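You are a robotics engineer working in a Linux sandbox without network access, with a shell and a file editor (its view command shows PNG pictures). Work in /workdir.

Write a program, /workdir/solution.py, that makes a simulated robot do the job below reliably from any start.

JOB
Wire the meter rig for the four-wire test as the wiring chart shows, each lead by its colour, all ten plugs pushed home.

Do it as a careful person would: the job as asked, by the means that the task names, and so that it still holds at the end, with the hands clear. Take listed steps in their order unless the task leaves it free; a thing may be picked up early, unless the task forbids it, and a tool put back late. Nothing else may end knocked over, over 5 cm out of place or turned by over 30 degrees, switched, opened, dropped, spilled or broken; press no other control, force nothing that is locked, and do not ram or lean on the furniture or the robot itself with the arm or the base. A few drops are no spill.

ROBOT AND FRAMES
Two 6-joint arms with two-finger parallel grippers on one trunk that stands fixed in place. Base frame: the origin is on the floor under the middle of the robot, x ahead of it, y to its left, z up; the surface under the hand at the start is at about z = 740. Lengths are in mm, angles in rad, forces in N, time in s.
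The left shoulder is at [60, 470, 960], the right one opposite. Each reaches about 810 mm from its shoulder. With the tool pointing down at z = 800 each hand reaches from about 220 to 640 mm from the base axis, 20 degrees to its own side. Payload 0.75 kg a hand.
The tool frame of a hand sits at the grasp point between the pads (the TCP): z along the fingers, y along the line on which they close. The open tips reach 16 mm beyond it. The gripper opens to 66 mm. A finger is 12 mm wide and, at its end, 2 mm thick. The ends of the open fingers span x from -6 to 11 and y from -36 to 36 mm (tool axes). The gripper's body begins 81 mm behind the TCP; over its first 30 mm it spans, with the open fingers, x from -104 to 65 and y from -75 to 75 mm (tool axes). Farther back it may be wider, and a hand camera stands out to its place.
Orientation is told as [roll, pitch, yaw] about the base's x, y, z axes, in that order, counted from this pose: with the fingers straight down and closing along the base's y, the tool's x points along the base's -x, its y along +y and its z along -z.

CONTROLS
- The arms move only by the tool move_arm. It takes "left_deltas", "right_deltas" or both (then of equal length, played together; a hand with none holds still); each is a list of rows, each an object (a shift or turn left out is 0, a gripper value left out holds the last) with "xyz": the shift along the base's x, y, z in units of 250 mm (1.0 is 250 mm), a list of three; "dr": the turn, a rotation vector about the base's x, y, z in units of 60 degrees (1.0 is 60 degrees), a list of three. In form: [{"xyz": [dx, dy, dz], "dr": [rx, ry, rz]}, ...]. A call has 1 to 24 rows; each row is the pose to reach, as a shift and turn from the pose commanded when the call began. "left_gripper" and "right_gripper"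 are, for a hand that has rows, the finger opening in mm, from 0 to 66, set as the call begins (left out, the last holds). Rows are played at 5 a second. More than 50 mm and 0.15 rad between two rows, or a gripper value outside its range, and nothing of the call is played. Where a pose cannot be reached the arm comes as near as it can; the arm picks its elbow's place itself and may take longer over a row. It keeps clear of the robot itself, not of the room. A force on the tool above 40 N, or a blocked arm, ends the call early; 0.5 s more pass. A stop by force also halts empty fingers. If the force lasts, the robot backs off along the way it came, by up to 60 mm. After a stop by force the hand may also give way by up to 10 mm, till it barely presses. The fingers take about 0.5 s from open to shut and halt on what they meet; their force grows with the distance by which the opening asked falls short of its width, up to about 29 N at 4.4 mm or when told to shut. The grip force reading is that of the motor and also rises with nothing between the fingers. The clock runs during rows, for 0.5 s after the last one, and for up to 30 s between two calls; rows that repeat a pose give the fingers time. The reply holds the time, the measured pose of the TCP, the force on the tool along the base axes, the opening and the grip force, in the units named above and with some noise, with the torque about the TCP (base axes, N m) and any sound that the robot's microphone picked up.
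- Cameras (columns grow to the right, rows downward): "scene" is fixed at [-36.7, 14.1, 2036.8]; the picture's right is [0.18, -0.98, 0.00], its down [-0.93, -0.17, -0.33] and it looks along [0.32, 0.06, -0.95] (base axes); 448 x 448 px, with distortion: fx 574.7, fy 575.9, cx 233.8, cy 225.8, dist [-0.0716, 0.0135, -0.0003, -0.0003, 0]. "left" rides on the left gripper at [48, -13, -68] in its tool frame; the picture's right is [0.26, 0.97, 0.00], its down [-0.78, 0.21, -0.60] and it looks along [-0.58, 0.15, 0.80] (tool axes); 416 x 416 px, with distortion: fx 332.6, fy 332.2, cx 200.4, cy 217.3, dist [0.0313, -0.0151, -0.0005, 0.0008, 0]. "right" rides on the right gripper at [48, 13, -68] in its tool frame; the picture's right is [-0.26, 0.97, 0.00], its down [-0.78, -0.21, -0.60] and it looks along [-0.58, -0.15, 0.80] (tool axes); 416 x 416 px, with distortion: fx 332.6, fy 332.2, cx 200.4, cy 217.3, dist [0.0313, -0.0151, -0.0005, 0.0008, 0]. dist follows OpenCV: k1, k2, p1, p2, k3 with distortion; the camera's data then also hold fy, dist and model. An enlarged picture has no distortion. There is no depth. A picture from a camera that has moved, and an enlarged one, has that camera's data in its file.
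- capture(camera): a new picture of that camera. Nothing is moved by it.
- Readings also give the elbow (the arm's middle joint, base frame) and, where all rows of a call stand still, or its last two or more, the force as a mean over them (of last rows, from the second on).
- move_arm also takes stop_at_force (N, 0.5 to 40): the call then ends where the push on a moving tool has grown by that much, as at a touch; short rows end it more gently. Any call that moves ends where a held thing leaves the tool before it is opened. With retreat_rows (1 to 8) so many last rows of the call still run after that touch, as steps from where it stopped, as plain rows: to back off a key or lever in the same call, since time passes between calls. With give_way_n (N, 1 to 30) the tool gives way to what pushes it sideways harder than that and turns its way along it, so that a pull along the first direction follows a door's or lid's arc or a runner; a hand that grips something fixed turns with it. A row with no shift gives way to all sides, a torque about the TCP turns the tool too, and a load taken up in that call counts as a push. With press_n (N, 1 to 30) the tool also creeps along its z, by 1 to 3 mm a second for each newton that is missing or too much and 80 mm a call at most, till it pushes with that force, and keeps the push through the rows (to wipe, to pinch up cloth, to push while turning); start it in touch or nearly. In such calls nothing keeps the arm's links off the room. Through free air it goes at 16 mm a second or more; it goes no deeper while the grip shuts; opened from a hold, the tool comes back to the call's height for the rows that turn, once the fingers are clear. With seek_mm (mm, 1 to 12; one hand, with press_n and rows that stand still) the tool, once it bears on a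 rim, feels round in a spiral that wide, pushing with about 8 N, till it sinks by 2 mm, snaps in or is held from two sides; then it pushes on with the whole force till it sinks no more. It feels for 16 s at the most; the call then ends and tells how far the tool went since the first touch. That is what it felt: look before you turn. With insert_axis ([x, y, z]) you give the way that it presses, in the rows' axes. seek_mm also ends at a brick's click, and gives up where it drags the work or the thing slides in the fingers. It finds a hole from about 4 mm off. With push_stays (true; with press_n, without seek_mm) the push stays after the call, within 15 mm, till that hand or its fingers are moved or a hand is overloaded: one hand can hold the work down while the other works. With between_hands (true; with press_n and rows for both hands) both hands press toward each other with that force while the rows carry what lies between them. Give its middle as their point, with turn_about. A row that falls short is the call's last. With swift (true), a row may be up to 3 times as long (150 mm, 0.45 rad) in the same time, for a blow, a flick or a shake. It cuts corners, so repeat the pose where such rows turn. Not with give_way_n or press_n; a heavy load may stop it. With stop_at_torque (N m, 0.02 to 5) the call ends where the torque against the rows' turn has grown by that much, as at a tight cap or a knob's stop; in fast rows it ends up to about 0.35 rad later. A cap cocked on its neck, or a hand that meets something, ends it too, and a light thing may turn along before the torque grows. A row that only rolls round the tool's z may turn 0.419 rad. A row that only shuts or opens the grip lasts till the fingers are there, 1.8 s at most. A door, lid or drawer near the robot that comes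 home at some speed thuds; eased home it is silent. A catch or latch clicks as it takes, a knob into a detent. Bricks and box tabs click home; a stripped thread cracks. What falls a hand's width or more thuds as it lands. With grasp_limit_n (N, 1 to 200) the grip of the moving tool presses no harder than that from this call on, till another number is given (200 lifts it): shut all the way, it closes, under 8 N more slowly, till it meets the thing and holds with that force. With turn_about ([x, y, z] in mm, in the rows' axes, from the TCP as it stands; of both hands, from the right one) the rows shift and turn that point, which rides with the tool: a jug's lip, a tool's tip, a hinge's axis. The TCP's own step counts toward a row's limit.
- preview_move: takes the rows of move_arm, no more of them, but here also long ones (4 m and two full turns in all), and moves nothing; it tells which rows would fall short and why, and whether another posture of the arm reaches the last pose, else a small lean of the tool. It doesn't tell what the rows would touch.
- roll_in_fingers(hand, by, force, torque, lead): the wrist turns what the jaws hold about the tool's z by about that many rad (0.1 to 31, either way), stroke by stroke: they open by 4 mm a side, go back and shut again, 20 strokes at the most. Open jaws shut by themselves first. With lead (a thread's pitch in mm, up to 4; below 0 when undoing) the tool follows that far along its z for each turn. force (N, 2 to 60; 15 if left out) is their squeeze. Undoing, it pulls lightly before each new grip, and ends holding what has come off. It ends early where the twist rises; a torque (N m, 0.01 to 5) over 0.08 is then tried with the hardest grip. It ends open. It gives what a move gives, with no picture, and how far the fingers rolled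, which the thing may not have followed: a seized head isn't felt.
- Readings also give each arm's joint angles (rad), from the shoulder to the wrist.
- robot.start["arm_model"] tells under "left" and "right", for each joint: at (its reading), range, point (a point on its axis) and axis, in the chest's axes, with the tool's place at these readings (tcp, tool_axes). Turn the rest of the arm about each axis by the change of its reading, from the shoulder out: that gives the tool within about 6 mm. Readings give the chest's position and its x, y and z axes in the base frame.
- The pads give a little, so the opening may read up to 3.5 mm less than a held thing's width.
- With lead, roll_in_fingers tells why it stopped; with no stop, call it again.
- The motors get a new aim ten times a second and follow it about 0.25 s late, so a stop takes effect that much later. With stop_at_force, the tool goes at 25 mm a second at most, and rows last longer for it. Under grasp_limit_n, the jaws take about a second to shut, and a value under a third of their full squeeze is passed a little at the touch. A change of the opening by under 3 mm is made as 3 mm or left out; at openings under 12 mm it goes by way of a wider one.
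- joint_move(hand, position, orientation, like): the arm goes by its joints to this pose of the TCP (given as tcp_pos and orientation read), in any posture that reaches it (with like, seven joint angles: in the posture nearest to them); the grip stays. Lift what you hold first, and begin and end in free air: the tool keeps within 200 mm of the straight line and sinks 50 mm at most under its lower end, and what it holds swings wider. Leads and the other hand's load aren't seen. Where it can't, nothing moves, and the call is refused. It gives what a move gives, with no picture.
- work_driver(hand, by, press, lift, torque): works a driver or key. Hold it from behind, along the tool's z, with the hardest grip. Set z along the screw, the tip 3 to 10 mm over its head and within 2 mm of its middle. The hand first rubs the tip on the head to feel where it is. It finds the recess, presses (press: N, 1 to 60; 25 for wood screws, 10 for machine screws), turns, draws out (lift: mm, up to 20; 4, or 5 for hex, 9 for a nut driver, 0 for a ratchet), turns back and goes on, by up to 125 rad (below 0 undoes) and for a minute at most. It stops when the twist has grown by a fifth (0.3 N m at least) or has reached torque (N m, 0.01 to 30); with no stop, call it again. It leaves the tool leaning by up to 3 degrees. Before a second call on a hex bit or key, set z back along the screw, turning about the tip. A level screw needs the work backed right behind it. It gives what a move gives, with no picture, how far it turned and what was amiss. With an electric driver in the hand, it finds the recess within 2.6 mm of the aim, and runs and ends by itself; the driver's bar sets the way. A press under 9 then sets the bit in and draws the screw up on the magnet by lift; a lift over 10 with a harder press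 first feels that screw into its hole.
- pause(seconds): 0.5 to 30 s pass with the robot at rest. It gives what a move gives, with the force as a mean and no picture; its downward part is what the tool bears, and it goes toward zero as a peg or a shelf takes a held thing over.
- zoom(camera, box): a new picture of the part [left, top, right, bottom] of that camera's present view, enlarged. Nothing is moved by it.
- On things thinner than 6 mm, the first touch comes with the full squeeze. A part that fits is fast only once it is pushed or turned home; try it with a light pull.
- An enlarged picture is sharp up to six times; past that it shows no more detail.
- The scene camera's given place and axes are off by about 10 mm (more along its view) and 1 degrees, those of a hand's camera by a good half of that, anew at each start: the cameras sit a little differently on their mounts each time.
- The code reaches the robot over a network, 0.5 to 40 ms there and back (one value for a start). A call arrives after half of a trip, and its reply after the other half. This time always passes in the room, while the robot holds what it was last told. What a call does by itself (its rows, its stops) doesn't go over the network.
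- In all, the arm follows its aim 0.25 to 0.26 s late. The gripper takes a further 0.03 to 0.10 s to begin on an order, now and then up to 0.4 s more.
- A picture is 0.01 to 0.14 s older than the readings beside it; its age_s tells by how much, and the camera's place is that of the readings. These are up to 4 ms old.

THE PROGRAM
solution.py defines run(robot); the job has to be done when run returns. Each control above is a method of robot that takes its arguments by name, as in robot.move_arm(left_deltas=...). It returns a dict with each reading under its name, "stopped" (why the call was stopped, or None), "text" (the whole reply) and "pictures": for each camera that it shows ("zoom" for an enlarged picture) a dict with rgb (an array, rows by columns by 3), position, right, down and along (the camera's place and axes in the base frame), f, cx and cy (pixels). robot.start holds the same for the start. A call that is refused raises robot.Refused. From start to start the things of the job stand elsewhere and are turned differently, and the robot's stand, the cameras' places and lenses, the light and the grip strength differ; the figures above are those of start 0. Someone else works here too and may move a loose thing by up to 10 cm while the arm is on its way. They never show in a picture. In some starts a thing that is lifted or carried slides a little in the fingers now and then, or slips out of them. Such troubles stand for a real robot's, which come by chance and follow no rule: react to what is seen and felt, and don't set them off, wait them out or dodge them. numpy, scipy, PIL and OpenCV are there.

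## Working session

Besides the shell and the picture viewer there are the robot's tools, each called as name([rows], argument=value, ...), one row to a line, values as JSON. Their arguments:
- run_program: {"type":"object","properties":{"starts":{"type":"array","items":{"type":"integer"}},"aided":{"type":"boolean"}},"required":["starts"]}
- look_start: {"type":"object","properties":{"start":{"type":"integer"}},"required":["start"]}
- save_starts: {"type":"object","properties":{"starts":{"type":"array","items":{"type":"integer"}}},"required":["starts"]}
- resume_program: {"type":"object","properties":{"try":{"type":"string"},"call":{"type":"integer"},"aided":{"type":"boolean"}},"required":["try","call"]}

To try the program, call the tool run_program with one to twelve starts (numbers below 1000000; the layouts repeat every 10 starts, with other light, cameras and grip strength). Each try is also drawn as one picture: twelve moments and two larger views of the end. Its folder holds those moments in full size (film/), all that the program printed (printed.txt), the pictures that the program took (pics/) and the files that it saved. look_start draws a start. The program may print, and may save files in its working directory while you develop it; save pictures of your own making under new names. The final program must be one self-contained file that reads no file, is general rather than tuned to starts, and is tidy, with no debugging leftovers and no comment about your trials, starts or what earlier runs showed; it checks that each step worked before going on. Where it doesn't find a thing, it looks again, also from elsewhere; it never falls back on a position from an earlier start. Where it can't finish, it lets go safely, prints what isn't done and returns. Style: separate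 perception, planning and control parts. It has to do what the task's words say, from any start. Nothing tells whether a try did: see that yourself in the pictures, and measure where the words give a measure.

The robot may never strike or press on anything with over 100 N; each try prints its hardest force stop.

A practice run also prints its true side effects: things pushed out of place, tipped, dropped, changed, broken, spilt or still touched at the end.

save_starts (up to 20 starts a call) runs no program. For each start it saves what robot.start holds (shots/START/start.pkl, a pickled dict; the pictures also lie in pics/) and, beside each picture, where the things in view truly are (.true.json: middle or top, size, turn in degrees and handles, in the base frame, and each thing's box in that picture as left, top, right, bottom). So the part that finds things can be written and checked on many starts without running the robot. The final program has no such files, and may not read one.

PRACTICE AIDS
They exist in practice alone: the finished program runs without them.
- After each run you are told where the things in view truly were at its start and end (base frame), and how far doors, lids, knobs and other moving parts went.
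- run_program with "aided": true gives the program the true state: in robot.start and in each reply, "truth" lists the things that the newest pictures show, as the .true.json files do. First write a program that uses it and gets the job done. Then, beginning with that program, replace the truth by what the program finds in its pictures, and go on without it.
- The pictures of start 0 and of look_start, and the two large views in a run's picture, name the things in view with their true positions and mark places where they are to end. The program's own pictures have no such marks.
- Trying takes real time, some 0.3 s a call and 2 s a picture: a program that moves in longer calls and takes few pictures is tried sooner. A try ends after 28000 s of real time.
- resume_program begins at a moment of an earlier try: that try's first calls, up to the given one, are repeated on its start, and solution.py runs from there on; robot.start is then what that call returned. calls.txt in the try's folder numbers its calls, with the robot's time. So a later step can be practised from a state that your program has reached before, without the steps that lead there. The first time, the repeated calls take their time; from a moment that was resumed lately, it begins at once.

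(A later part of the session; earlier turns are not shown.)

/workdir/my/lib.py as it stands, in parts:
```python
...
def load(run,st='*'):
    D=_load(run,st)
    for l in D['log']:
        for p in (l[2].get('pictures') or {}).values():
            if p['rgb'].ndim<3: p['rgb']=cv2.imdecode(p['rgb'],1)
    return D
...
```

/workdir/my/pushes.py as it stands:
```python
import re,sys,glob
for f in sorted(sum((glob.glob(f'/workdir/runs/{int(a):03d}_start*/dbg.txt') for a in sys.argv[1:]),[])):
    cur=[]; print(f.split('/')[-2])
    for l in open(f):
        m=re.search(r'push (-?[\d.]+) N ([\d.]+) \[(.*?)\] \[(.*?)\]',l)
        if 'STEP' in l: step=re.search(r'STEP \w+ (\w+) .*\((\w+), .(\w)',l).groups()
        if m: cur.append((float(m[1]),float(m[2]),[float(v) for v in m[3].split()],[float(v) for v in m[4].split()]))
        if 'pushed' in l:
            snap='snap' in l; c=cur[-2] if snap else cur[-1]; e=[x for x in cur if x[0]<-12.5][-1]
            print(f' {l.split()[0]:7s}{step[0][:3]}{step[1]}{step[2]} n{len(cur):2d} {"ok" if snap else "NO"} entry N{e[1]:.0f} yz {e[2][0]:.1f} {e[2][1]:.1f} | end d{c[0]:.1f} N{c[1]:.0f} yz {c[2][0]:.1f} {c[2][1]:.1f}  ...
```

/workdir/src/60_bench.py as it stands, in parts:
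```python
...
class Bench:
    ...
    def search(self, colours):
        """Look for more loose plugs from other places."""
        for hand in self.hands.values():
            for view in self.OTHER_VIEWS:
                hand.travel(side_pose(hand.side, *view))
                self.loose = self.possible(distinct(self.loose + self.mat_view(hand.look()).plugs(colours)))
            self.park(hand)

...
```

```bash
cd /workdir && grep -l -E "press_n|seek_mm|give_way" exp/*.py my/*.py; ls exp runs; python3 my/pushes.py 17 18 | cut -c1-110; python3 - <<'P'
import pickle
D=pickle.load(open('/workdir/runs/018_start7/log.pkl','rb'))
print([t for t in D['log'][190][2]['truth'] if 'red plug' in t['name']])
P
```

```text
exp:
base.py
cal.py
e10.py
e11.py
e12.py
e2.py
e3.py
e4.py
e5.py
e6.py
e7.py
e8.py
e9.py
kin.py
spy.py

runs:
002_start1
003_start0
004_start0
005_start0
006_start0
007_start0
007_start1
007_start2
008_start0
008_start6
009_start0
010_start0
011_start0
012_start0
013_start1
013_start14
013_start15
013_start17
013_start19
013_start2
013_start3
013_start6
014_start0
015_start0
016_start1
016_start3
016_start4
017_start4
018_start2
018_start5
018_start6
018_start7
018_start8
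018_start9
017_start4
 [222]  red1l n25 NO entry N1 yz -0.1 0.0 | end d-3.1 N26 yz 0.1 -0.5 F -36 10 3 max 37
 [311]  red2l n27 NO entry N1 yz -0.3 -0.5 | end d-3.6 N25 yz 0.5 -0.6 F -34 13 2 max 37
 [347]  red2l n29 NO entry N1 yz -0.3 -0.5 | end d-3.2 N27 yz 0.3 -0.5 F -35 13 3 max 37
 [380]  red2l n26 ok entry N3 yz 0.1 0.6 | end d-3.0 N22 yz 0.1 -0.4 F -31 12 5 max 33
 [465]  blu9r n27 ok entry N2 yz 0.2 0.5 | end d-2.1 N22 yz 0.6 -0.2 F -34 -13 4 max 36
 [514]  blu6l n16 NO entry N9 yz 0.4 -0.4 | end d-15.1 N9 yz 0.4 -0.4 F -14 8 -2 max 18
 [538]  blu6l n18 NO entry N0 yz -0.1 0.0 | end d-3.3 N15 yz -0.3 -0.4 F -31 19 6 max 37
 [590]  bla7r n21 NO entry N0 yz 0.4 0.2 | end d-3.2 N18 yz 0.4 -0.4 F -32 -17 5 max 37
 [620]  bla7r n23 NO entry N0 yz -0.1 -0.5 | end d-4.7 N21 yz 0.6 0.6 F -33 -15 6 max 37
 [653]  bla7r n26 ok entry N4 yz 0.8 0.2 | end d-1.4 N20 yz 1.5 0.1 F -25 -7 7 max 36
 [778]  bla0l n22 NO entry N0 yz -0.3 -0.2 | end d-3.6 N23 yz -0.3 -0.7 F -37 8 5 max 38
 [808]  bla0l n23 ok entry N4 yz -0.0 -0.6 | end d-2.2 N22 yz -0.2 0.0 F -32 8 6 max 34
 [893]  gre8r n24 ok entry N1 yz -0.1 0.1 | end d-0.4 N18 yz 0.5 -0.4 F -26 -9 4 max 36
 [945]  gre5l n20 ok entry N0 yz -0.3 -0.4 | end d-0.8 N14 yz 0.0 -0.4 F -21 7 3 max 35
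 [1029] yel3l n23 NO entry N0 yz 0.1 -0.1 | end d-3.2 N20 yz 0.2 -0.5 F -34 16 5 max 38
 [1109] yel4l n22 ok entry N1 yz 0.2 -0.2 | end d-3.3 N17 yz -0.1 -0.6 F -29 12 2 max 31
018_start2
 [190]  red1l n21 ok entry N5 yz 0.3 -0.6 | end d-0.8 N17 yz -0.1 -0.4 F -30 12 7 max 34
 [269]  red2l n25 ok entry N1 yz -0.3 -0.7 | end d-2.9 N20 yz 0.2 -0.3 F -27 10 0 max 33
 [325]  blu9r n25 NO entry N0 yz -0.1 0.4 | end d-3.2 N22 yz -0.2 -0.8 F -35 -17 3 max 39
 [353]  blu9r n21 ok entry N0 yz 0.4 0.3 | end d-2.5 N15 yz 0.4 -0.3 F -28 -14 5 max 32
 [402]  blu6l n17 NO entry N0 yz 0.1 -0.6 | end d-3.3 N13 yz -0.9 -1.0 F -30 21 6 max 37
 [429]  blu6l n20 NO entry N0 yz -0.4 0.3 | end d-2.8 N17 yz -0.7 -0.6 F -33 19 6 max 38
 [462]  blu6l n26 ok entry N9 yz -0.0 0.4 | end d-2.5 N16 yz -0.9 -0.2 F -28 16 7 max 35
 [545]  yel4l n20 ok entry N0 yz -0.2 -0.3 | end d-3.2 N15 yz -0.1 -0.7 F -31 17 6 max 36
 [626]  gre8r n22 NO entry N1 yz 0.1 -0.1 | end d-3.2 N18 yz -0.3 -0.7 F -32 -16 4 max 37
 [656]  gre8r n23 NO entry N0 yz -0.2 -0.1 | end d-3.4 N20 yz 0.1 -0.5 F -34 -16 5 max 38
 [675]  gre8r n12 NO entry N9 yz 0.7 0.3 | end d-13.3 N9 yz 0.7 0.3 F -16 -8 5 max 24
 [694]  gre8r n12 NO entry N9 yz -0.2 -0.3 | end d-14.0 N9 yz -0.2 -0.3 F -17 -6 -2 max 18
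 [720]  gre8r n19 NO entry N2 yz 0.1 -0.3 | end d-2.5 N14 yz -0.6 -0.9 F -32 -18 6 max 37
 [767]  gre5l n14 NO entry N10 yz -0.6 -0.5 | end d-15.2 N10 yz -0.6 -0.5 F -6 -2 0 max 18
 [841]  gre5l n21 ok entry N0 yz -0.3 -0.3 | end d-1.9 N16 yz 0.2 -0.2 F -26 18 5 max 32
 [894]  red1l n21 ok entry N1 yz 0.1 -0.6 | end d-2.3 N17 yz 0.2 -1.1 F -27 10 2 max 29
 [947]  yel3l n21 ok entry N1 yz -0.8 -0.5 | end d-0.9 N14 yz -0.1 -0.0 F -21 8 3 max 31
 [1001] bla0l n22 NO entry N0 yz -0.3 -0.5 | end d-4.5 N24 yz -0.0 -0.3 F -36 10 5 max 37
018_start5
 [192]  red1l n24 NO entry N1 yz -0.7 0.7 | end d-3.7 N27 yz 0.4 -0.4 F -33 10 1 max 34
 [223]  red1l n24 NO entry N1 yz -0.3 -0.1 | end d-4.0 N27 yz 0.3 -0.3 F -32 9 1 max 34
 [250]  red1l n20 ok entry N4 yz -0.2 0.1 | end d-2.0 N16 yz -0.2 -0.5 F -27 10 8 max 30
 [308]  red2l n27 NO entry N0 yz -0.5 -0.0 | end d-3.8 N25 yz -0.1 -0.7 F -35 13 3 max 38
 [341]  red2l n26 NO entry N1 yz -0.0 -0.9 | end d-4.0 N24 yz 0.0 0.0 F -35 15 4 max 38
 [359]  red2l n11 NO entry N9 yz -0.4 0.2 | end d-13.4 N9 yz -0.4 0.2 F -20 11 7 max 24
 [377]  red2l n11 NO entry N10 yz 0.2 -0.6 | end d-13.6 N10 yz 0.2 -0.6 F -16 9 -2 max 19
 [409]  red2l n26 NO entry N1 yz -0.7 -0.1 | end d-9.0 N27 yz -0.5 0.5 F -28 7 -1 max 29
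 [437]  red2l n21 NO entry N4 yz 0.2 -0.9 | end d-4.4 N17 yz 0.9 -0.9 F -32 18 6 max 37
 [502]  red2l n26 NO entry N1 yz 0.0 0.3 | end d-3.6 N23 yz -0.0 -0.1 F -34 13 3 max 37
 [537]  red2l n28 NO entry N0 yz -0.3 -0.7 | end d-3.0 N25 yz 0.1 -0.5 F -34 12 1 max 37
 [619]  blu6l n22 ok entry N0 yz -0.4 -0.5 | end d-1.8 N17 yz -0.4 -0.6 F -27 11 2 max 35
 [682]  blu9r n29 NO entry N1 yz 0.0 0.3 | end d-3.5 N27 yz 0.8 -0.5 F -34 -10 0 max 36
 [717]  blu9r n28 NO entry N0 yz -1.1 0.0 | end d-3.9 N26 yz 0.9 -0.6 F -36 -12 -1 max 38
 [746]  blu9r n22 ok entry N0 yz -0.1 0.8 | end d-0.1 N14 yz 0.9 0.0 F -20 -4 4 max 29
 [830]  gre8r n24 NO entry N0 yz 0.3 0.4 | end d-4.1 N21 yz 0.6 -0.3 F -35 -15 5 max 39
 [860]  gre8r n23 NO entry N0 yz -0.2 -0.8 | end d-4.6 N20 yz 0.8 0.1 F -34 -13 6 max 37
 [891]  gre8r n24 ok entry N3 yz 0.4 -0.1 | end d-0.7 N17 yz 0.8 -0.2 F -22 -6 4 max 30
 [943]  gre5l n20 ok entry N3 yz -0.2 -0.6 | end d-3.1 N14 yz -0.5 -0.7 F -28 16 7 max 33
 [996]  bla0l n22 NO entry N1 yz 0.1 -0.6 | end d-5.8 N25 yz 0.1 0.3 F -37 10 5 max 38
 [1025] bla0l n22 NO entry N0 yz -0.5 -0.3 | end d-5.7 N25 yz -0.2 0.1 F -37 10 4 max 39
 [1051] bla0l n19 ok entry N0 yz 0.5 -0.2 | end d-0.9 N14 yz -0.1 -0.2 F -21 4 2 max 27
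 [1135] bla7r n24 NO entry N2 yz 0.5 -0.8 | end d-4.8 N22 yz 1.2 -0.9 F -36 -15 5 max 39
 [1166] bla7r n24 NO entry N1 yz 0.7 -0.5 | end d-6.4 N23 yz 1.0 0.4 F -34 -13 7 max 37
 [1200] bla7r n27 NO entry N1 yz 0.7 0.1 | end d-2.4 N25 yz 1.7 -0.6 F -4 -2 1 max 31
 [1220] bla7r n14 NO entry N9 yz 0.1 -0.3 | end d-14.8 N9 yz 0.1 -0.3 F -20 -9 0 max 22
 [1244] bla7r n18 NO entry N0 yz -0.3 -0.2 | end d-4.3 N15 yz 0.3 -1.3 F -35 -18 4 max 39
 [1265] bla7r n14 NO entry N10 yz 0.7 0.1 | end d-14.7 N10 yz 0.7 0.1 F -17 -6 2 max 18
 [1327] bla7r n24 NO entry N11 yz 0.3 -0.3 | end d-6.1 N22 yz 0.7 0.0 F -35 -14 6 max 38
 [1358] bla7r n24 NO entry N1 yz 0.9 -0.5 | end d-6.8 N23 yz 0.7 0.5 F -35 -12 6 max 38
 [1388] bla7r n23 ok entry N2 yz 1.4 -0.1 | end d-2.3 N17 yz 1.3 0.2 F -28 -10 9 max 31
 [1468] yel3l n22 ok entry N0 yz 0.2 0.2 | end d-2.9 N16 yz 0.1 -0.2 F -28 14 5 max 31
 [1545] yel4l n19 ok entry N0 yz -0.5 -0.4 | end d-3.5 N14 yz -0.4 -0.3 F -28 14 5 max 32
018_start6
 [162]  red1l n21 ok entry N0 yz -0.3 -0.3 | end d-2.6 N18 yz -0.4 -0.4 F -26 9 3 max 28
 [250]  red2l n28 NO entry N0 yz -0.5 0.2 | end d-3.2 N26 yz -0.6 -0.2 F -31 10 1 max 33
 [335]  blu9r n26 NO entry N2 yz 0.6 -0.8 | end d-6.2 N27 yz 0.3 0.3 F -35 -14 6 max 38
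 [368]  blu9r n26 NO entry N1 yz 0.3 -0.6 | end d-6.6 N26 yz 0.0 0.5 F -33 -13 2 max 35
 [396]  blu9r n21 ok entry N1 yz -0.5 -0.4 | end d-2.4 N15 yz 0.2 -0.0 F -24 -11 10 max 28
 [443]  blu6l n16 NO entry N9 yz 1.1 -1.6 | end d-15.0 N9 yz 1.1 -1.6 F -8 2 -5 max 15
 [472]  blu6l n23 ok entry N4 yz -0.6 -0.6 | end d-2.7 N17 yz -0.4 0.2 F -27 16 6 max 32
 [553]  yel3l n23 ok entry N4 yz -0.3 -0.6 | end d-3.2 N17 yz -0.1 0.1 F -26 12 4 max 29
 [640]  yel4l n21 ok entry N0 yz 0.1 -0.3 | end d-3.0 N17 yz -0.5 -0.1 F -24 13 5 max 28
 [726]  gre8r n28 NO entry N0 yz 0.8 0.0 | end d-5.1 N26 yz 0.7 -0.5 F -35 -13 3 max 37
 [760]  gre8r n27 NO entry N4 yz 0.3 -0.6 | end d-5.2 N25 yz 0.6 -0.2 F -34 -14 5 max 37
 [790]  gre8r n23 ok entry N0 yz 0.6 0.1 | end d-2.6 N18 yz 0.5 0.0 F -25 -11 8 max 29
 [842]  gre5l n20 ok entry N0 yz -0.1 -0.3 | end d-2.4 N14 yz -0.6 0.1 F -24 15 6 max 30
 [899]  bla0l n25 NO entry N0 yz -0.6 0.3 | end d-1.5 N27 yz -0.3 -0.8 F -32 9 -2 max 34
018_start7
 [191]  red1l n23 NO entry N1 yz 0.2 -0.3 | end d-3.3 N28 yz -0.2 -0.9 F -32 10 2 max 34
 [221]  red1l n23 NO entry N0 yz -0.0 -0.6 | end d-3.3 N26 yz -0.3 -1.2 F -27 5 -3 max 30
 [246]  red1l n18 ok entry N8 yz -0.6 -0.4 | end d-2.8 N15 yz -0.1 -0.0 F -24 9 5 max 26
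 [306]  red2l n27 NO entry N0 yz 0.0 0.7 | end d-4.1 N27 yz -0.8 -1.2 F -30 7 1 max 30
 [340]  red2l n27 NO entry N0 yz 0.7 0.5 | end d-3.2 N27 yz -0.9 -1.5 F -25 4 -3 max 26
 [403]  red2l n29 NO entry N4 yz -0.1 -0.7 | end d-4.2 N27 yz -0.5 -0.7 F -33 12 -6 max 36
 [434]  red2l n24 NO entry N1 yz 0.0 -0.4 | end d-5.5 N22 yz -0.6 0.2 F -36 12 5 max 38
 [463]  red2l n22 ok entry N4 yz -0.4 -0.1 | end d-3.2 N16 yz -0.6 -0.1 F -28 10 7 max 30
 [523]  blu9r n29 NO entry N2 yz 0.1 -0.2 | end d-3.1 N27 yz 0.1 -0.5 F -36 -14 2 max 39
 [559]  blu9r n29 NO entry N1 yz 0.2 -0.3 | end d-3.6 N27 yz 0.3 -0.5 F -36 -13 1 max 38
 [587]  blu9r n21 ok entry N8 yz 0.4 0.1 | end d-2.4 N15 yz 0.4 -0.3 F -25 -11 9 max 31
 [642]  blu6r n23 ok entry N0 yz -0.7 0.1 | end d-0.1 N18 yz 0.2 -0.5 F -21 -12 3 max 31
 [728]  gre8r n27 NO entry N0 yz -0.0 -0.3 | end d-3.0 N24 yz 0.2 -0.3 F -35 -14 3 max 38
 [788]  gre5l n28 NO entry N0 yz -0.8 -0.1 | end d-2.8 N27 yz -0.9 -1.2 F 2 -2 0 max 36
 [820]  gre5l n26 NO entry N1 yz -0.6 -0.4 | end d-4.0 N24 yz -0.9 -1.1 F -37 14 -1 max 40
 [849]  gre5l n22 ok entry N0 yz -0.9 0.8 | end d-2.5 N18 yz -1.3 -0.2 F -30 13 7 max 34
 [910]  bla7r n28 NO entry N0 yz 0.4 -0.1 | end d-4.2 N27 yz 0.4 -0.5 F -33 -15 4 max 36
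 [946]  bla7r n29 NO entry N0 yz 0.6 1.0 | end d-2.7 N27 yz 0.4 -1.0 F -31 -10 2 max 32
018_start8
 [160]  red1l n19 ok entry N1 yz -0.5 0.3 | end d-3.3 N15 yz 0.1 0.0 F -26 9 7 max 28
 [217]  red2l n26 ok entry N0 yz -0.3 -0.5 | end d-2.6 N24 yz 0.5 -0.2 F -31 15 4 max 35
 [276]  blu9r n26 NO entry N0 yz -0.2 -0.1 | end d-2.7 N22 yz 0.1 -0.7 F -35 -15 4 max 38
 [326]  blu6l n17 ok entry N0 yz 0.1 -0.3 | end d-3.4 N12 yz 0.3 -0.8 F -29 20 6 max 36
 [410]  gre8r n24 ok entry N0 yz -0.5 0.2 | end d-2.8 N19 yz -0.2 -0.2 F -31 -14 3 max 35
 [461]  gre5l n19 ok entry N2 yz -0.2 -0.5 | end d-3.3 N14 yz 0.1 -0.2 F -26 15 6 max 30
 [541]  yel3l n21 NO entry N0 yz -0.5 -0.2 | end d-3.5 N17 yz 0.7 -0.5 F -32 18 6 max 37
 [571]  yel3l n23 NO entry N0 yz -0.3 -0.3 | end d-3.2 N19 yz 0.2 -0.8 F -35 18 6 max 39
 [651]  yel4l n21 NO entry N1 yz 0.0 0.0 | end d-2.8 N17 yz -0.0 -0.9 F -32 19 7 max 38
 [726]  bla0l n22 NO entry N1 yz -0.1 -0.4 | end d-4.2 N26 yz 0.8 -0.7 F -35 11 5 max 37
 [753]  bla0l n20 NO entry N0 yz 0.7 0.0 | end d-5.6 N24 yz 0.6 -0.3 F -37 11 6 max 39
 [777]  bla0l n17 ok entry N0 yz -0.1 0.9 | end d-2.0 N12 yz 0.4 -0.7 F -27 10 8 max 30
 [908]  bla7r n21 NO entry N1 yz 0.0 -0.1 | end d-3.4 N18 yz 0.4 -0.3 F -32 -17 6 max 37
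 [928]  bla7r n13 NO entry N9 yz 0.2 -0.8 | end d-13.9 N9 yz 0.2 -0.8 F -14 -6 -0 max 17
 [956]  bla7r n21 ok entry N5 yz 0.6 0.3 | end d-2.7 N16 yz 0.6 -0.1 F -27 -13 7 max 31
018_start9
 [253]  blu9r n29 NO entry N0 yz -0.3 -0.2 | end d-4.1 N27 yz 1.6 -0.1 F -30 -4 -4 max 32
 [289]  blu9r n29 NO entry N0 yz -0.0 0.3 | end d-3.5 N27 yz 1.9 -0.1 F -31 -4 0 max 33
 [325]  blu9r n29 NO entry N4 yz 1.0 0.6 | end d-2.0 N26 yz 1.9 0.1 F -34 -6 7 max 35
 [358]  blu9r n26 NO entry N20 yz 0.8 0.5 | end d-6.8 N24 yz 1.7 1.2 F -36 -11 7 max 38
 [388]  blu9r n23 NO entry N0 yz -0.7 -0.3 | end d-3.0 N18 yz 0.4 -0.5 F -35 -15 5 max 39
 [421]  blu9r n26 NO entry N1 yz 1.3 -0.4 | end d-9.6 N27 yz 2.0 0.6 F -26 0 -2 max 27
 [512]  blu6r n24 NO entry N1 yz 0.8 -0.0 | end d-4.7 N24 yz 1.8 -0.1 F -34 -11 6 max 37
 [542]  blu6r n23 NO entry N0 yz 0.7 0.1 | end d-5.0 N22 yz 2.0 0.3 F -34 -13 6 max 37
 [576]  blu6r n27 NO entry N4 yz 1.3 0.3 | end d-3.3 N23 yz 1.8 -0.1 F -4 -3 2 max 32
 [598]  blu6r n16 NO entry N9 yz 0.2 0.2 | end d-13.8 N9 yz 0.2 0.2 F -17 -7 1 max 18
 [624]  blu6r n20 ok entry N3 yz 0.2 -0.7 | end d-2.8 N14 yz 0.8 -0.8 F -30 -19 6 max 36
 [684]  blu9r n29 NO entry N0 yz 0.7 0.2 | end d-3.1 N26 yz 1.4 -0.1 F -37 -9 3 max 38
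 [720]  blu9r n29 NO entry N0 yz 0.5 0.4 | end d-3.6 N27 yz 1.4 0.0 F -33 -6 -2 max 34
 [749]  blu9r n22 ok entry N10 yz 1.1 0.4 | end d-0.5 N14 yz 1.5 0.8 F -20 -4 6 max 29
 [828]  gre8r n21 NO entry N4 yz -0.3 -0.8 | end d-6.7 N18 yz 0.8 0.8 F -34 -16 10 max 39
 [863]  gre8r n28 NO entry N0 yz 0.1 0.3 | end d-4.0 N26 yz 1.4 -0.1 F -28 -5 -3 max 30
 [895]  gre8r n25 NO entry N20 yz -0.8 0.2 | end d-6.0 N23 yz 0.3 3.0 F -35 -16 6 max 39
 [928]  gre8r n26 NO entry N2 yz 0.7 -1.0 | end d-9.1 N27 yz 0.8 0.8 F -23 -3 -8 max 24
 [965]  gre8r n30 NO entry N0 yz -0.4 -0.2 | end d-1.9 N27 yz 0.8 -0.9 F -35 -12 1 max 37
 [1000] gre8r n28 NO entry N0 yz 0.4 0.1 | end d-4.6 N27 yz 2.4 -0.2 F 2 25 -16 max 30
 [1067] gre8r n29 NO entry N0 yz 0.6 0.1 | end d-4.0 N27 yz 1.4 -0.4 F -37 -10 2 max 39
 [1102] gre8r n28 NO entry N0 yz 0.4 -0.1 | end d-3.5 N26 yz 1.7 -0.1 F -34 -8 2 max 35
 [1134] gre8r n25 ok entry N7 yz 0.8 0.6 | end d-0.4 N18 yz 1.9 0.0 F -22 -3 6 max 30
 [1185] gre5l n19 ok entry N2 yz -0.3 -0.6 | end d-3.5 N14 yz -0.1 -0.7 F -28 16 6 max 33
 [1270] bla7r n27 NO entry N0 yz 0.4 -0.5 | end d-5.5 N27 yz 1.4 -0.2 F -36 -10 2 max 37
 [1301] bla7r n24 NO entry N0 yz 0.9 -0.2 | end d-6.0 N23 yz 1.4 0.4 F -35 -12 8 max 38
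 [1329] bla7r n21 ok entry N3 yz 1.3 0.4 | end d-2.1 N16 yz 1.8 0.2 F -28 -10 10 max 31
 [1382] bla0l n21 NO entry N1 yz -0.2 -0.5 | end d-4.9 N24 yz 0.8 -0.4 F -35 12 2 max 37
 [1411] bla0l n22 NO entry N1 yz 0.4 -0.2 | end d-4.8 N25 yz 0.4 -0.8 F -37 12 -0 max 38
 [1437] bla0l n19 ok entry N0 yz 0.4 0.3 | end d-2.4 N15 yz 0.3 -0.5 F -28 9 6 max 30
 [1517] red1l n22 NO entry N0 yz 0.1 0.7 | end d-3.3 N21 yz 0.7 -0.9 F -34 12 5 max 37
 [1549] red1l n25 NO entry N0 yz -0.1 -0.2 | end d-4.0 N26 yz 0.5 -0.6 F -36 12 -1 max 38
 [1575] red1l n19 ok entry N4 yz 0.1 -0.3 | end d-3.4 N15 yz 0.5 -0.3 F -26 10 6 max 30
 [1633] red2l n26 NO entry N0 yz 0.3 -0.2 | end d-5.1 N26 yz 0.6 -0.9 F -34 15 5 max 38
 [1667] red2l n27 NO entry N0 yz -0.3 -0.2 | end d-4.2 N27 yz 0.8 -1.0 F -35 15 2 max 38
 [1693] red2l n19 ok entry N8 yz -0.1 -0.1 | end d-2.1 N13 yz 0.1 -0.4 F -23 12 10 max 28
 [1774] yel3l n23 NO entry N0 yz 0.0 -0.2 | end d-4.0 N20 yz 0.5 -0.7 F -34 17 2 max 38
 [1805] yel3l n24 NO entry N0 yz 0.1 -0.2 | end d-3.4 N21 yz 0.4 -0.5 F -36 17 5 max 40
 [1834] yel3l n22 ok entry N8 yz -0.7 -0.0 | end d-2.6 N15 yz -0.1 -0.7 F -29 14 8 max 34
 [1911] yel4l n18 NO entry N0 yz -0.1 -0.3 | end d-3.6 N14 yz 0.5 -0.8 F -32 18 7 max 37
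 [1938] yel4l n20 ok entry N1 yz -0.5 -0.5 | end d-3.3 N15 yz 0.1 -0.6 F -29 15 5 max 33
[{'name': 'red plug', 'centre': [498.0, 226.0, 775.0], 'size': [12.0, 12.0, 57.0], 'yaw': -91.0, 'tilt': 87, 'foot_top_z': [768.0, 782.0]}, {'name': 'red plug', 'centre': [443.0, -88.0, 747.0], 'size': [12.0, 12.0, 57.0], 'yaw': -149.0, 'tilt': 90, 'foot_top_z': [740.0, 754.0]}]
```

```bash
cd /workdir && cat > my/tilts.py <<'P'
import re,sys,glob,pickle,numpy as np
from collections import Counter
C={True:Counter(),False:Counter()}; rows=[]
for f in sorted(sum((glob.glob(f'/workdir/runs/{int(a):03d}_start*/dbg.txt') for a in sys.argv[1:]),[])):
    D=pickle.load(open(f.replace('dbg.txt','log.pkl'),'rb')); cur=[]
    for l in open(f):
        m=re.search(r'\[(\d+)\]\s+push (-?[\d.]+) N ([\d.]+)',l)
        if 'STEP' in l: step=re.search(r'STEP \w+ (\w+) .*\((\w+), .(\w)',l).groups()
        if m: cur.append((int(m[1]),float(m[2]),float(m[3])))
        if 'pushed' in l:
            snap='snap' in l
            def tr(i):
                T=[t for t in D['log'][i-1][2].get('truth') or [] if t['name']==step[0]+' plug' and t['centre'][2]>765]
                side={'l':'left','r':'right'}[step[2]]; p=np.array(D['log'][i-1][2][side+'_tcp_pos'])
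                if not T: return None
                t=min(T,key=lambda t:abs(t['centre'][1]-p[1])); return t
            c=[x for x in cur if x[1]>-8 and x[2]>=13]
            if c and tr(c[0][0]) and tr(cur[0][0]):
                t=tr(c[0][0]); t0=tr(cur[0][0]); t1=tr(cur[-2][0])
                rows.append((snap,t0['tilt'],t0['yaw'],t0['centre'][2],t['tilt'],t['yaw'],t['centre'][2],t1['tilt'],t1['yaw'],cur[-2][2],step[2]=='l'))
            cur=[]
R=np.array(rows,float); R[:,[2,5,8]]=(R[:,[2,5,8]]%180)-90
for ok in (1,0):
    r=R[R[:,0]==ok]; print('ok' if ok else 'NO',len(r))
    for n,k in (('tilt0',1),('yaw0',2),('z0',3),('tilt13',4),('yaw13',5),('z13',6),('tiltE',7),('yawE',8)): print('  ',n,sorted(Counter(r[:,k].astype(int).tolist()).items()))
P
python3 my/tilts.py 17 18
```

```text
ok 51
   tilt0 [(90, 14), (91, 21), (92, 10), (93, 6)]
   yaw0 [(-2, 10), (-1, 8), (0, 2), (1, 16), (2, 11), (3, 1), (5, 1), (12, 1), (29, 1)]
   z0 [(771, 2), (772, 7), (773, 28), (774, 13), (775, 1)]
   tilt13 [(87, 2), (88, 1), (89, 16), (90, 18), (91, 13), (93, 1)]
   yaw13 [(-47, 1), (-8, 1), (-2, 1), (-1, 3), (0, 28), (1, 15), (2, 1), (3, 1)]
   z13 [(773, 6), (774, 35), (775, 10)]
   tiltE [(88, 4), (89, 20), (90, 15), (91, 11), (92, 1)]
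   yawE [(-47, 1), (-6, 1), (-2, 1), (-1, 6), (0, 21), (1, 19), (3, 1), (6, 1)]
NO 87
   tilt0 [(89, 3), (90, 28), (91, 51), (92, 3), (97, 1), (98, 1)]
   yaw0 [(-3, 2), (-2, 24), (-1, 18), (0, 3), (1, 29), (2, 7), (3, 2), (4, 1), (5, 1)]
   z0 [(771, 1), (772, 3), (773, 16), (774, 48), (775, 17), (776, 2)]
   tilt13 [(83, 1), (85, 2), (86, 11), (87, 6), (88, 36), (89, 26), (90, 2), (91, 2), (93, 1)]
   yaw13 [(-4, 1), (-2, 1), (-1, 5), (0, 46), (1, 22), (2, 9), (3, 1), (40, 1), (42, 1)]
   z13 [(773, 2), (774, 14), (775, 57), (776, 13), (777, 1)]
   tiltE [(83, 1), (84, 2), (85, 7), (86, 10), (87, 31), (88, 28), (89, 5), (90, 1), (91, 1), (93, 1)]
   yawE [(-6, 1), (-2, 1), (-1, 13), (0, 29), (1, 24), (2, 14), (3, 2), (5, 1), (50, 1), (55, 1)]
```

```bash
cd /workdir && cat > my/tilts2.py <<'P'
import re,sys,glob,pickle,numpy as np
np.set_printoptions(precision=2,suppress=True,linewidth=200)
AIMS = ((0.0, 0.0), (0.0, 0.0), (0.0, -1.5), (0.0, 1.5), (1.5, 0.0), (-1.5, 0.0))
ALL=[]
for f in sorted(sum((glob.glob(f'/workdir/runs/{int(a):03d}_start*/dbg.txt') for a in sys.argv[1:]),[])):
    D=pickle.load(open(f.replace('dbg.txt','log.pkl'),'rb')); rows=[]; k=0
    for l in open(f):
        m=re.search(r'\[(\d+)\]\s+push (-?[\d.]+) N ([\d.]+) \[(.*?)\]',l)
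        if 'STEP' in l: step=re.search(r'STEP \w+ (\w+) .*\((\w+), .(\w)',l).groups(); k=0
        if 'pushed' in l: k+=1
        if m and 'snap' not in l:
            i=int(m[1]); out=D['log'][i-1][2]; side={'l':'left','r':'right'}[step[2]]
            T=[t for t in out.get('truth') or [] if t['name']==step[0]+' plug' and t['centre'][2]>765]
            if not T: continue
            t=min(T,key=lambda t:abs(t['centre'][1]-out[side+'_tcp_pos'][1])); y,z,p,w=map(float,m[4].split())
            rows.append((float(m[2]),float(m[3]),t['centre'][2]-774-(z+AIMS[k][1]+20*np.radians(p)),90-t['tilt']-p,step[2]=='l',z+AIMS[k][1],p,k))
    R=np.array(rows); ALL.append(R)
    print(f.split('/')[-2],*[f"{'LR'[1-s]} "+' '.join(f'{R[m&(R[:,4]==s)][:,2].mean():.2f}/{R[m&(R[:,4]==s)][:,3].mean():.1f}' for m in (R[:,0]<-15.5,(R[:,0]>-12)&(R[:,1]<8),(R[:,0]>-8)&(abs(R[:,1]-13)<3),(R[:,0]>-8)&(R[:,1]>20))) for s in (1,0)],sep='   ')
P
python3 my/tilts2.py 17 18 2>/dev/null; cat src/30_calibration.py | sed -n 1,141p
```

```text
017_start4   L 0.34/-0.7 0.53/0.1 0.49/0.2 0.67/0.1   R 0.58/0.7 0.53/0.6 0.57/0.6 0.46/0.4
018_start2   L 0.31/0.2 0.40/0.3 0.52/0.2 0.71/1.6   R 0.54/1.1 0.56/1.2 0.94/0.8 0.98/0.7
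018_start5   L 0.71/0.7 0.76/0.6 0.78/0.6 0.68/1.5   R 0.87/0.9 0.97/0.9 1.05/1.1 0.90/1.5
018_start6   L 0.01/-0.9 0.36/0.5 0.16/0.4 0.89/0.3   R 0.91/0.2 1.11/0.3 1.18/1.2 1.21/2.9
018_start7   L 0.47/0.4 0.83/0.2 0.91/0.5 1.35/0.5   R 0.82/0.8 0.79/0.8 0.91/0.7 0.87/0.8
018_start8   L 0.75/0.3 0.64/0.5 0.60/0.7 0.84/1.1   R 0.72/-0.1 0.52/0.6 0.74/0.4 1.06/0.2
018_start9   L 0.73/0.4 0.84/0.4 0.98/0.5 1.09/0.8   R 0.63/0.5 0.69/1.2 0.61/0.8 0.70/1.5
# ======================================================================
# Perception: where the hands, their cameras and the rig truly are
# ======================================================================


def reported_tool(reply, side):
    rotation = Rotation.from_euler("xyz", reply[f"{side}_orientation"]).as_matrix() @ FINGERS_DOWN
    return pose_of(rotation, reply[f"{side}_tcp_pos"])


def whitener(fit, floor, frame=np.eye(4)):
    """Matrix that scales a step of the fitted pose to unit noise, adding a floor of noise in a frame."""
    rotation, position = frame[:3, :3], frame[:3, 3]
    carry = np.block([[rotation, np.cross(position, rotation.T).T], [np.zeros((3, 3)), rotation]])
    covariance = np.linalg.inv(fit.information + 1e-6 * np.eye(6)) + carry @ np.diag(np.square(floor)) @ carry.T
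    return np.linalg.inv(np.linalg.cholesky(covariance))


class ArmModel:
    """One arm's joint readings are off by constant offsets, and its camera is off its told mount."""

    def __init__(self, start, side):
        self.kinematics, self.sign = Kinematics(start, side), SIDES[side]
        self.offsets = np.zeros(6)
        self.told_mount = inverse(reported_tool(start, side)) @ reported_camera(start["pictures"][side])
        self.told_count = 1
        self.mount = self.told_mount.copy()

    def tool(self, angles):
        return self.kinematics.forward(angles + self.offsets)

    def solve(self, pose, guess):
        angles, miss = self.kinematics.solve(pose, guess + self.offsets)
        return angles - self.offsets, miss

    def bend(self, pose):
        """The elbow's angle with the tool at that pose, which is small at a long reach; zero beyond reach."""
        if abs(tool_heading(pose)) > WIDEST_HEADING:
            return 0.0
        angles, miss = self.solve(pose, self.kinematics.EASY + np.eye(6)[5] * self.sign * tool_heading(pose))
        return angles[2] if miss < 0.1 else 0.0

    def note_mount(self, tool, camera):
        """Average the rounding out of the told mount."""
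        self.told_count += 1
        self.told_mount = blend(self.told_mount, inverse(tool) @ camera, 1.0 / self.told_count)

    def angles_at(self, camera, guess):
        """The joint readings that go with a reported camera pose."""
        return self.kinematics.solve(camera @ inverse(self.told_mount), guess)[0]


class HandPicture(Picture):
    """A picture of a hand's camera, placed by the model of its arm."""

    def __init__(self, data, model, angles, gap):
        self.data, self.told = data, reported_camera(data)
        self.angles = model.angles_at(self.told, angles)
        self.tool = model.tool(self.angles)
        super().__init__(data, self.tool @ model.mount, finger_solids(self.tool, gap))


def fit_fingers(overview, details, gap, mount):
    """Fit of the tool's pose in its camera's frame; None if the fingers do not stand out."""
    spread, pose = [8.0] * 3 + [0.012] * 3, inverse(mount)
    for pictures, reaches in (([overview], (14, 10, 6, 4, 2, 1)), (details, (2, 1, 0.6, 0.4, 0.4))):
        views = [(Picture(picture.data, np.eye(4)), finger_edges(gap)) for picture in pictures]
        fit = fit_edges(views, pose, spread, reaches, prior=inverse(mount))
        pose = fit.pose
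    return fit if fit.found >= 150 and fit.share >= 0.9 else None


Sighting = namedtuple("Sighting", "side camera angles rig whitener")


class Calibration:
    """Fits joint offsets, camera mounts and the rig's pose to what the hand cameras have seen."""

    def __init__(self, start):
        self.arms = {side: ArmModel(start, side) for side in SIDES}
        self.fingers, self.sightings, self.rig = {}, [], None

    def mat_z(self, x, y):
        """The height of the mat, on which the rig stands."""
        normal, foot = self.rig[:3, 2], apply(self.rig, RIG_FOOT * Z)
        return foot[2] - normal[0] * (x - foot[0]) - normal[1] * (y - foot[1])

    def socket(self, index):
        """The pose of a plug that is home in a socket."""
        return self.rig @ pose_of(position=SOCKET_Y[index] * Y)

    def add_fingers(self, side, fit):
        """Take the tool's pose as seen from its camera."""
        self.fingers[side] = fit.pose, whitener(fit, [0.1] * 3 + [0.003] * 3)
        self.arms[side].mount = inverse(fit.pose)

    def add_sighting(self, side, picture, fit):
        seen = inverse(picture.pose) @ fit.pose
        noise = whitener(fit, [0.15] * 3 + [0.001] * 3, inverse(seen))
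        self.sightings.append(Sighting(side, picture.told, picture.angles, seen, noise))
        if self.rig is None:
            self.rig = flat_pose(*fit.pose[:2, 3], SOCKET_Z, heading_of(fit.pose))

    def solve(self):
        """Update the estimates; returns each sighting's remaining miss in units of its noise."""
        angles = [self.arms[s.side].angles_at(s.camera, s.angles) for s in self.sightings]

        def unpack(change):
            arms = {side: (self.arms[side].offsets + part[:6], self.arms[side].mount @ step_pose(part[6:]))
                    for side, part in zip(SIDES, change[6:].reshape(2, 12))}
            return self.rig @ step_pose(change[:6]), arms

        def misses(change):
            rig, arms = unpack(change)
            parts = []
            for sighting, reading in zip(self.sightings, angles):
                offsets, mount = arms[sighting.side]
                camera = self.arms[sighting.side].kinematics.forward(reading + offsets) @ mount
                parts.append(sighting.whitener @ pose_step(inverse(camera @ sighting.rig) @ rig))
            for side, (offsets, mount) in arms.items():
                tool, noise = self.fingers.get(side, (inverse(self.arms[side].mount), np.eye(6)))
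                parts += [noise @ pose_step(inverse(mount @ tool)), offsets / 0.03]
            return np.concatenate(parts + [rig[2, :2] / 0.001, [(rig[2, 3] - SOCKET_Z) / 5.0]])

        scale = np.r_[POSE_SCALE, np.tile(np.r_[np.full(6, 0.005), POSE_SCALE], 2)]
        change = np.zeros(30)
        for _ in range(3):
            miss = misses(change)
            slopes = np.transpose([misses(change + 0.01 * step) - miss for step in np.diag(scale)]) / 0.01
            weights = np.ones(len(miss))
            for _ in range(4):
                step = np.linalg.lstsq(slopes * weights[:, None], -miss * weights, rcond=None)[0]
                weights = 1.0 / np.sqrt(1.0 + ((miss + slopes @ step) / 4.0) ** 2)
            change += step * scale
            if np.abs(step).max() < 1.0:
                break
        left = np.linalg.norm(misses(change)[:6 * len(angles)].reshape(-1, 6), axis=1)
        self.rig, arms = unpack(change)
        for side, (offsets, mount) in arms.items():
            self.arms[side].offsets, self.arms[side].mount = offsets, mount
        return left
```

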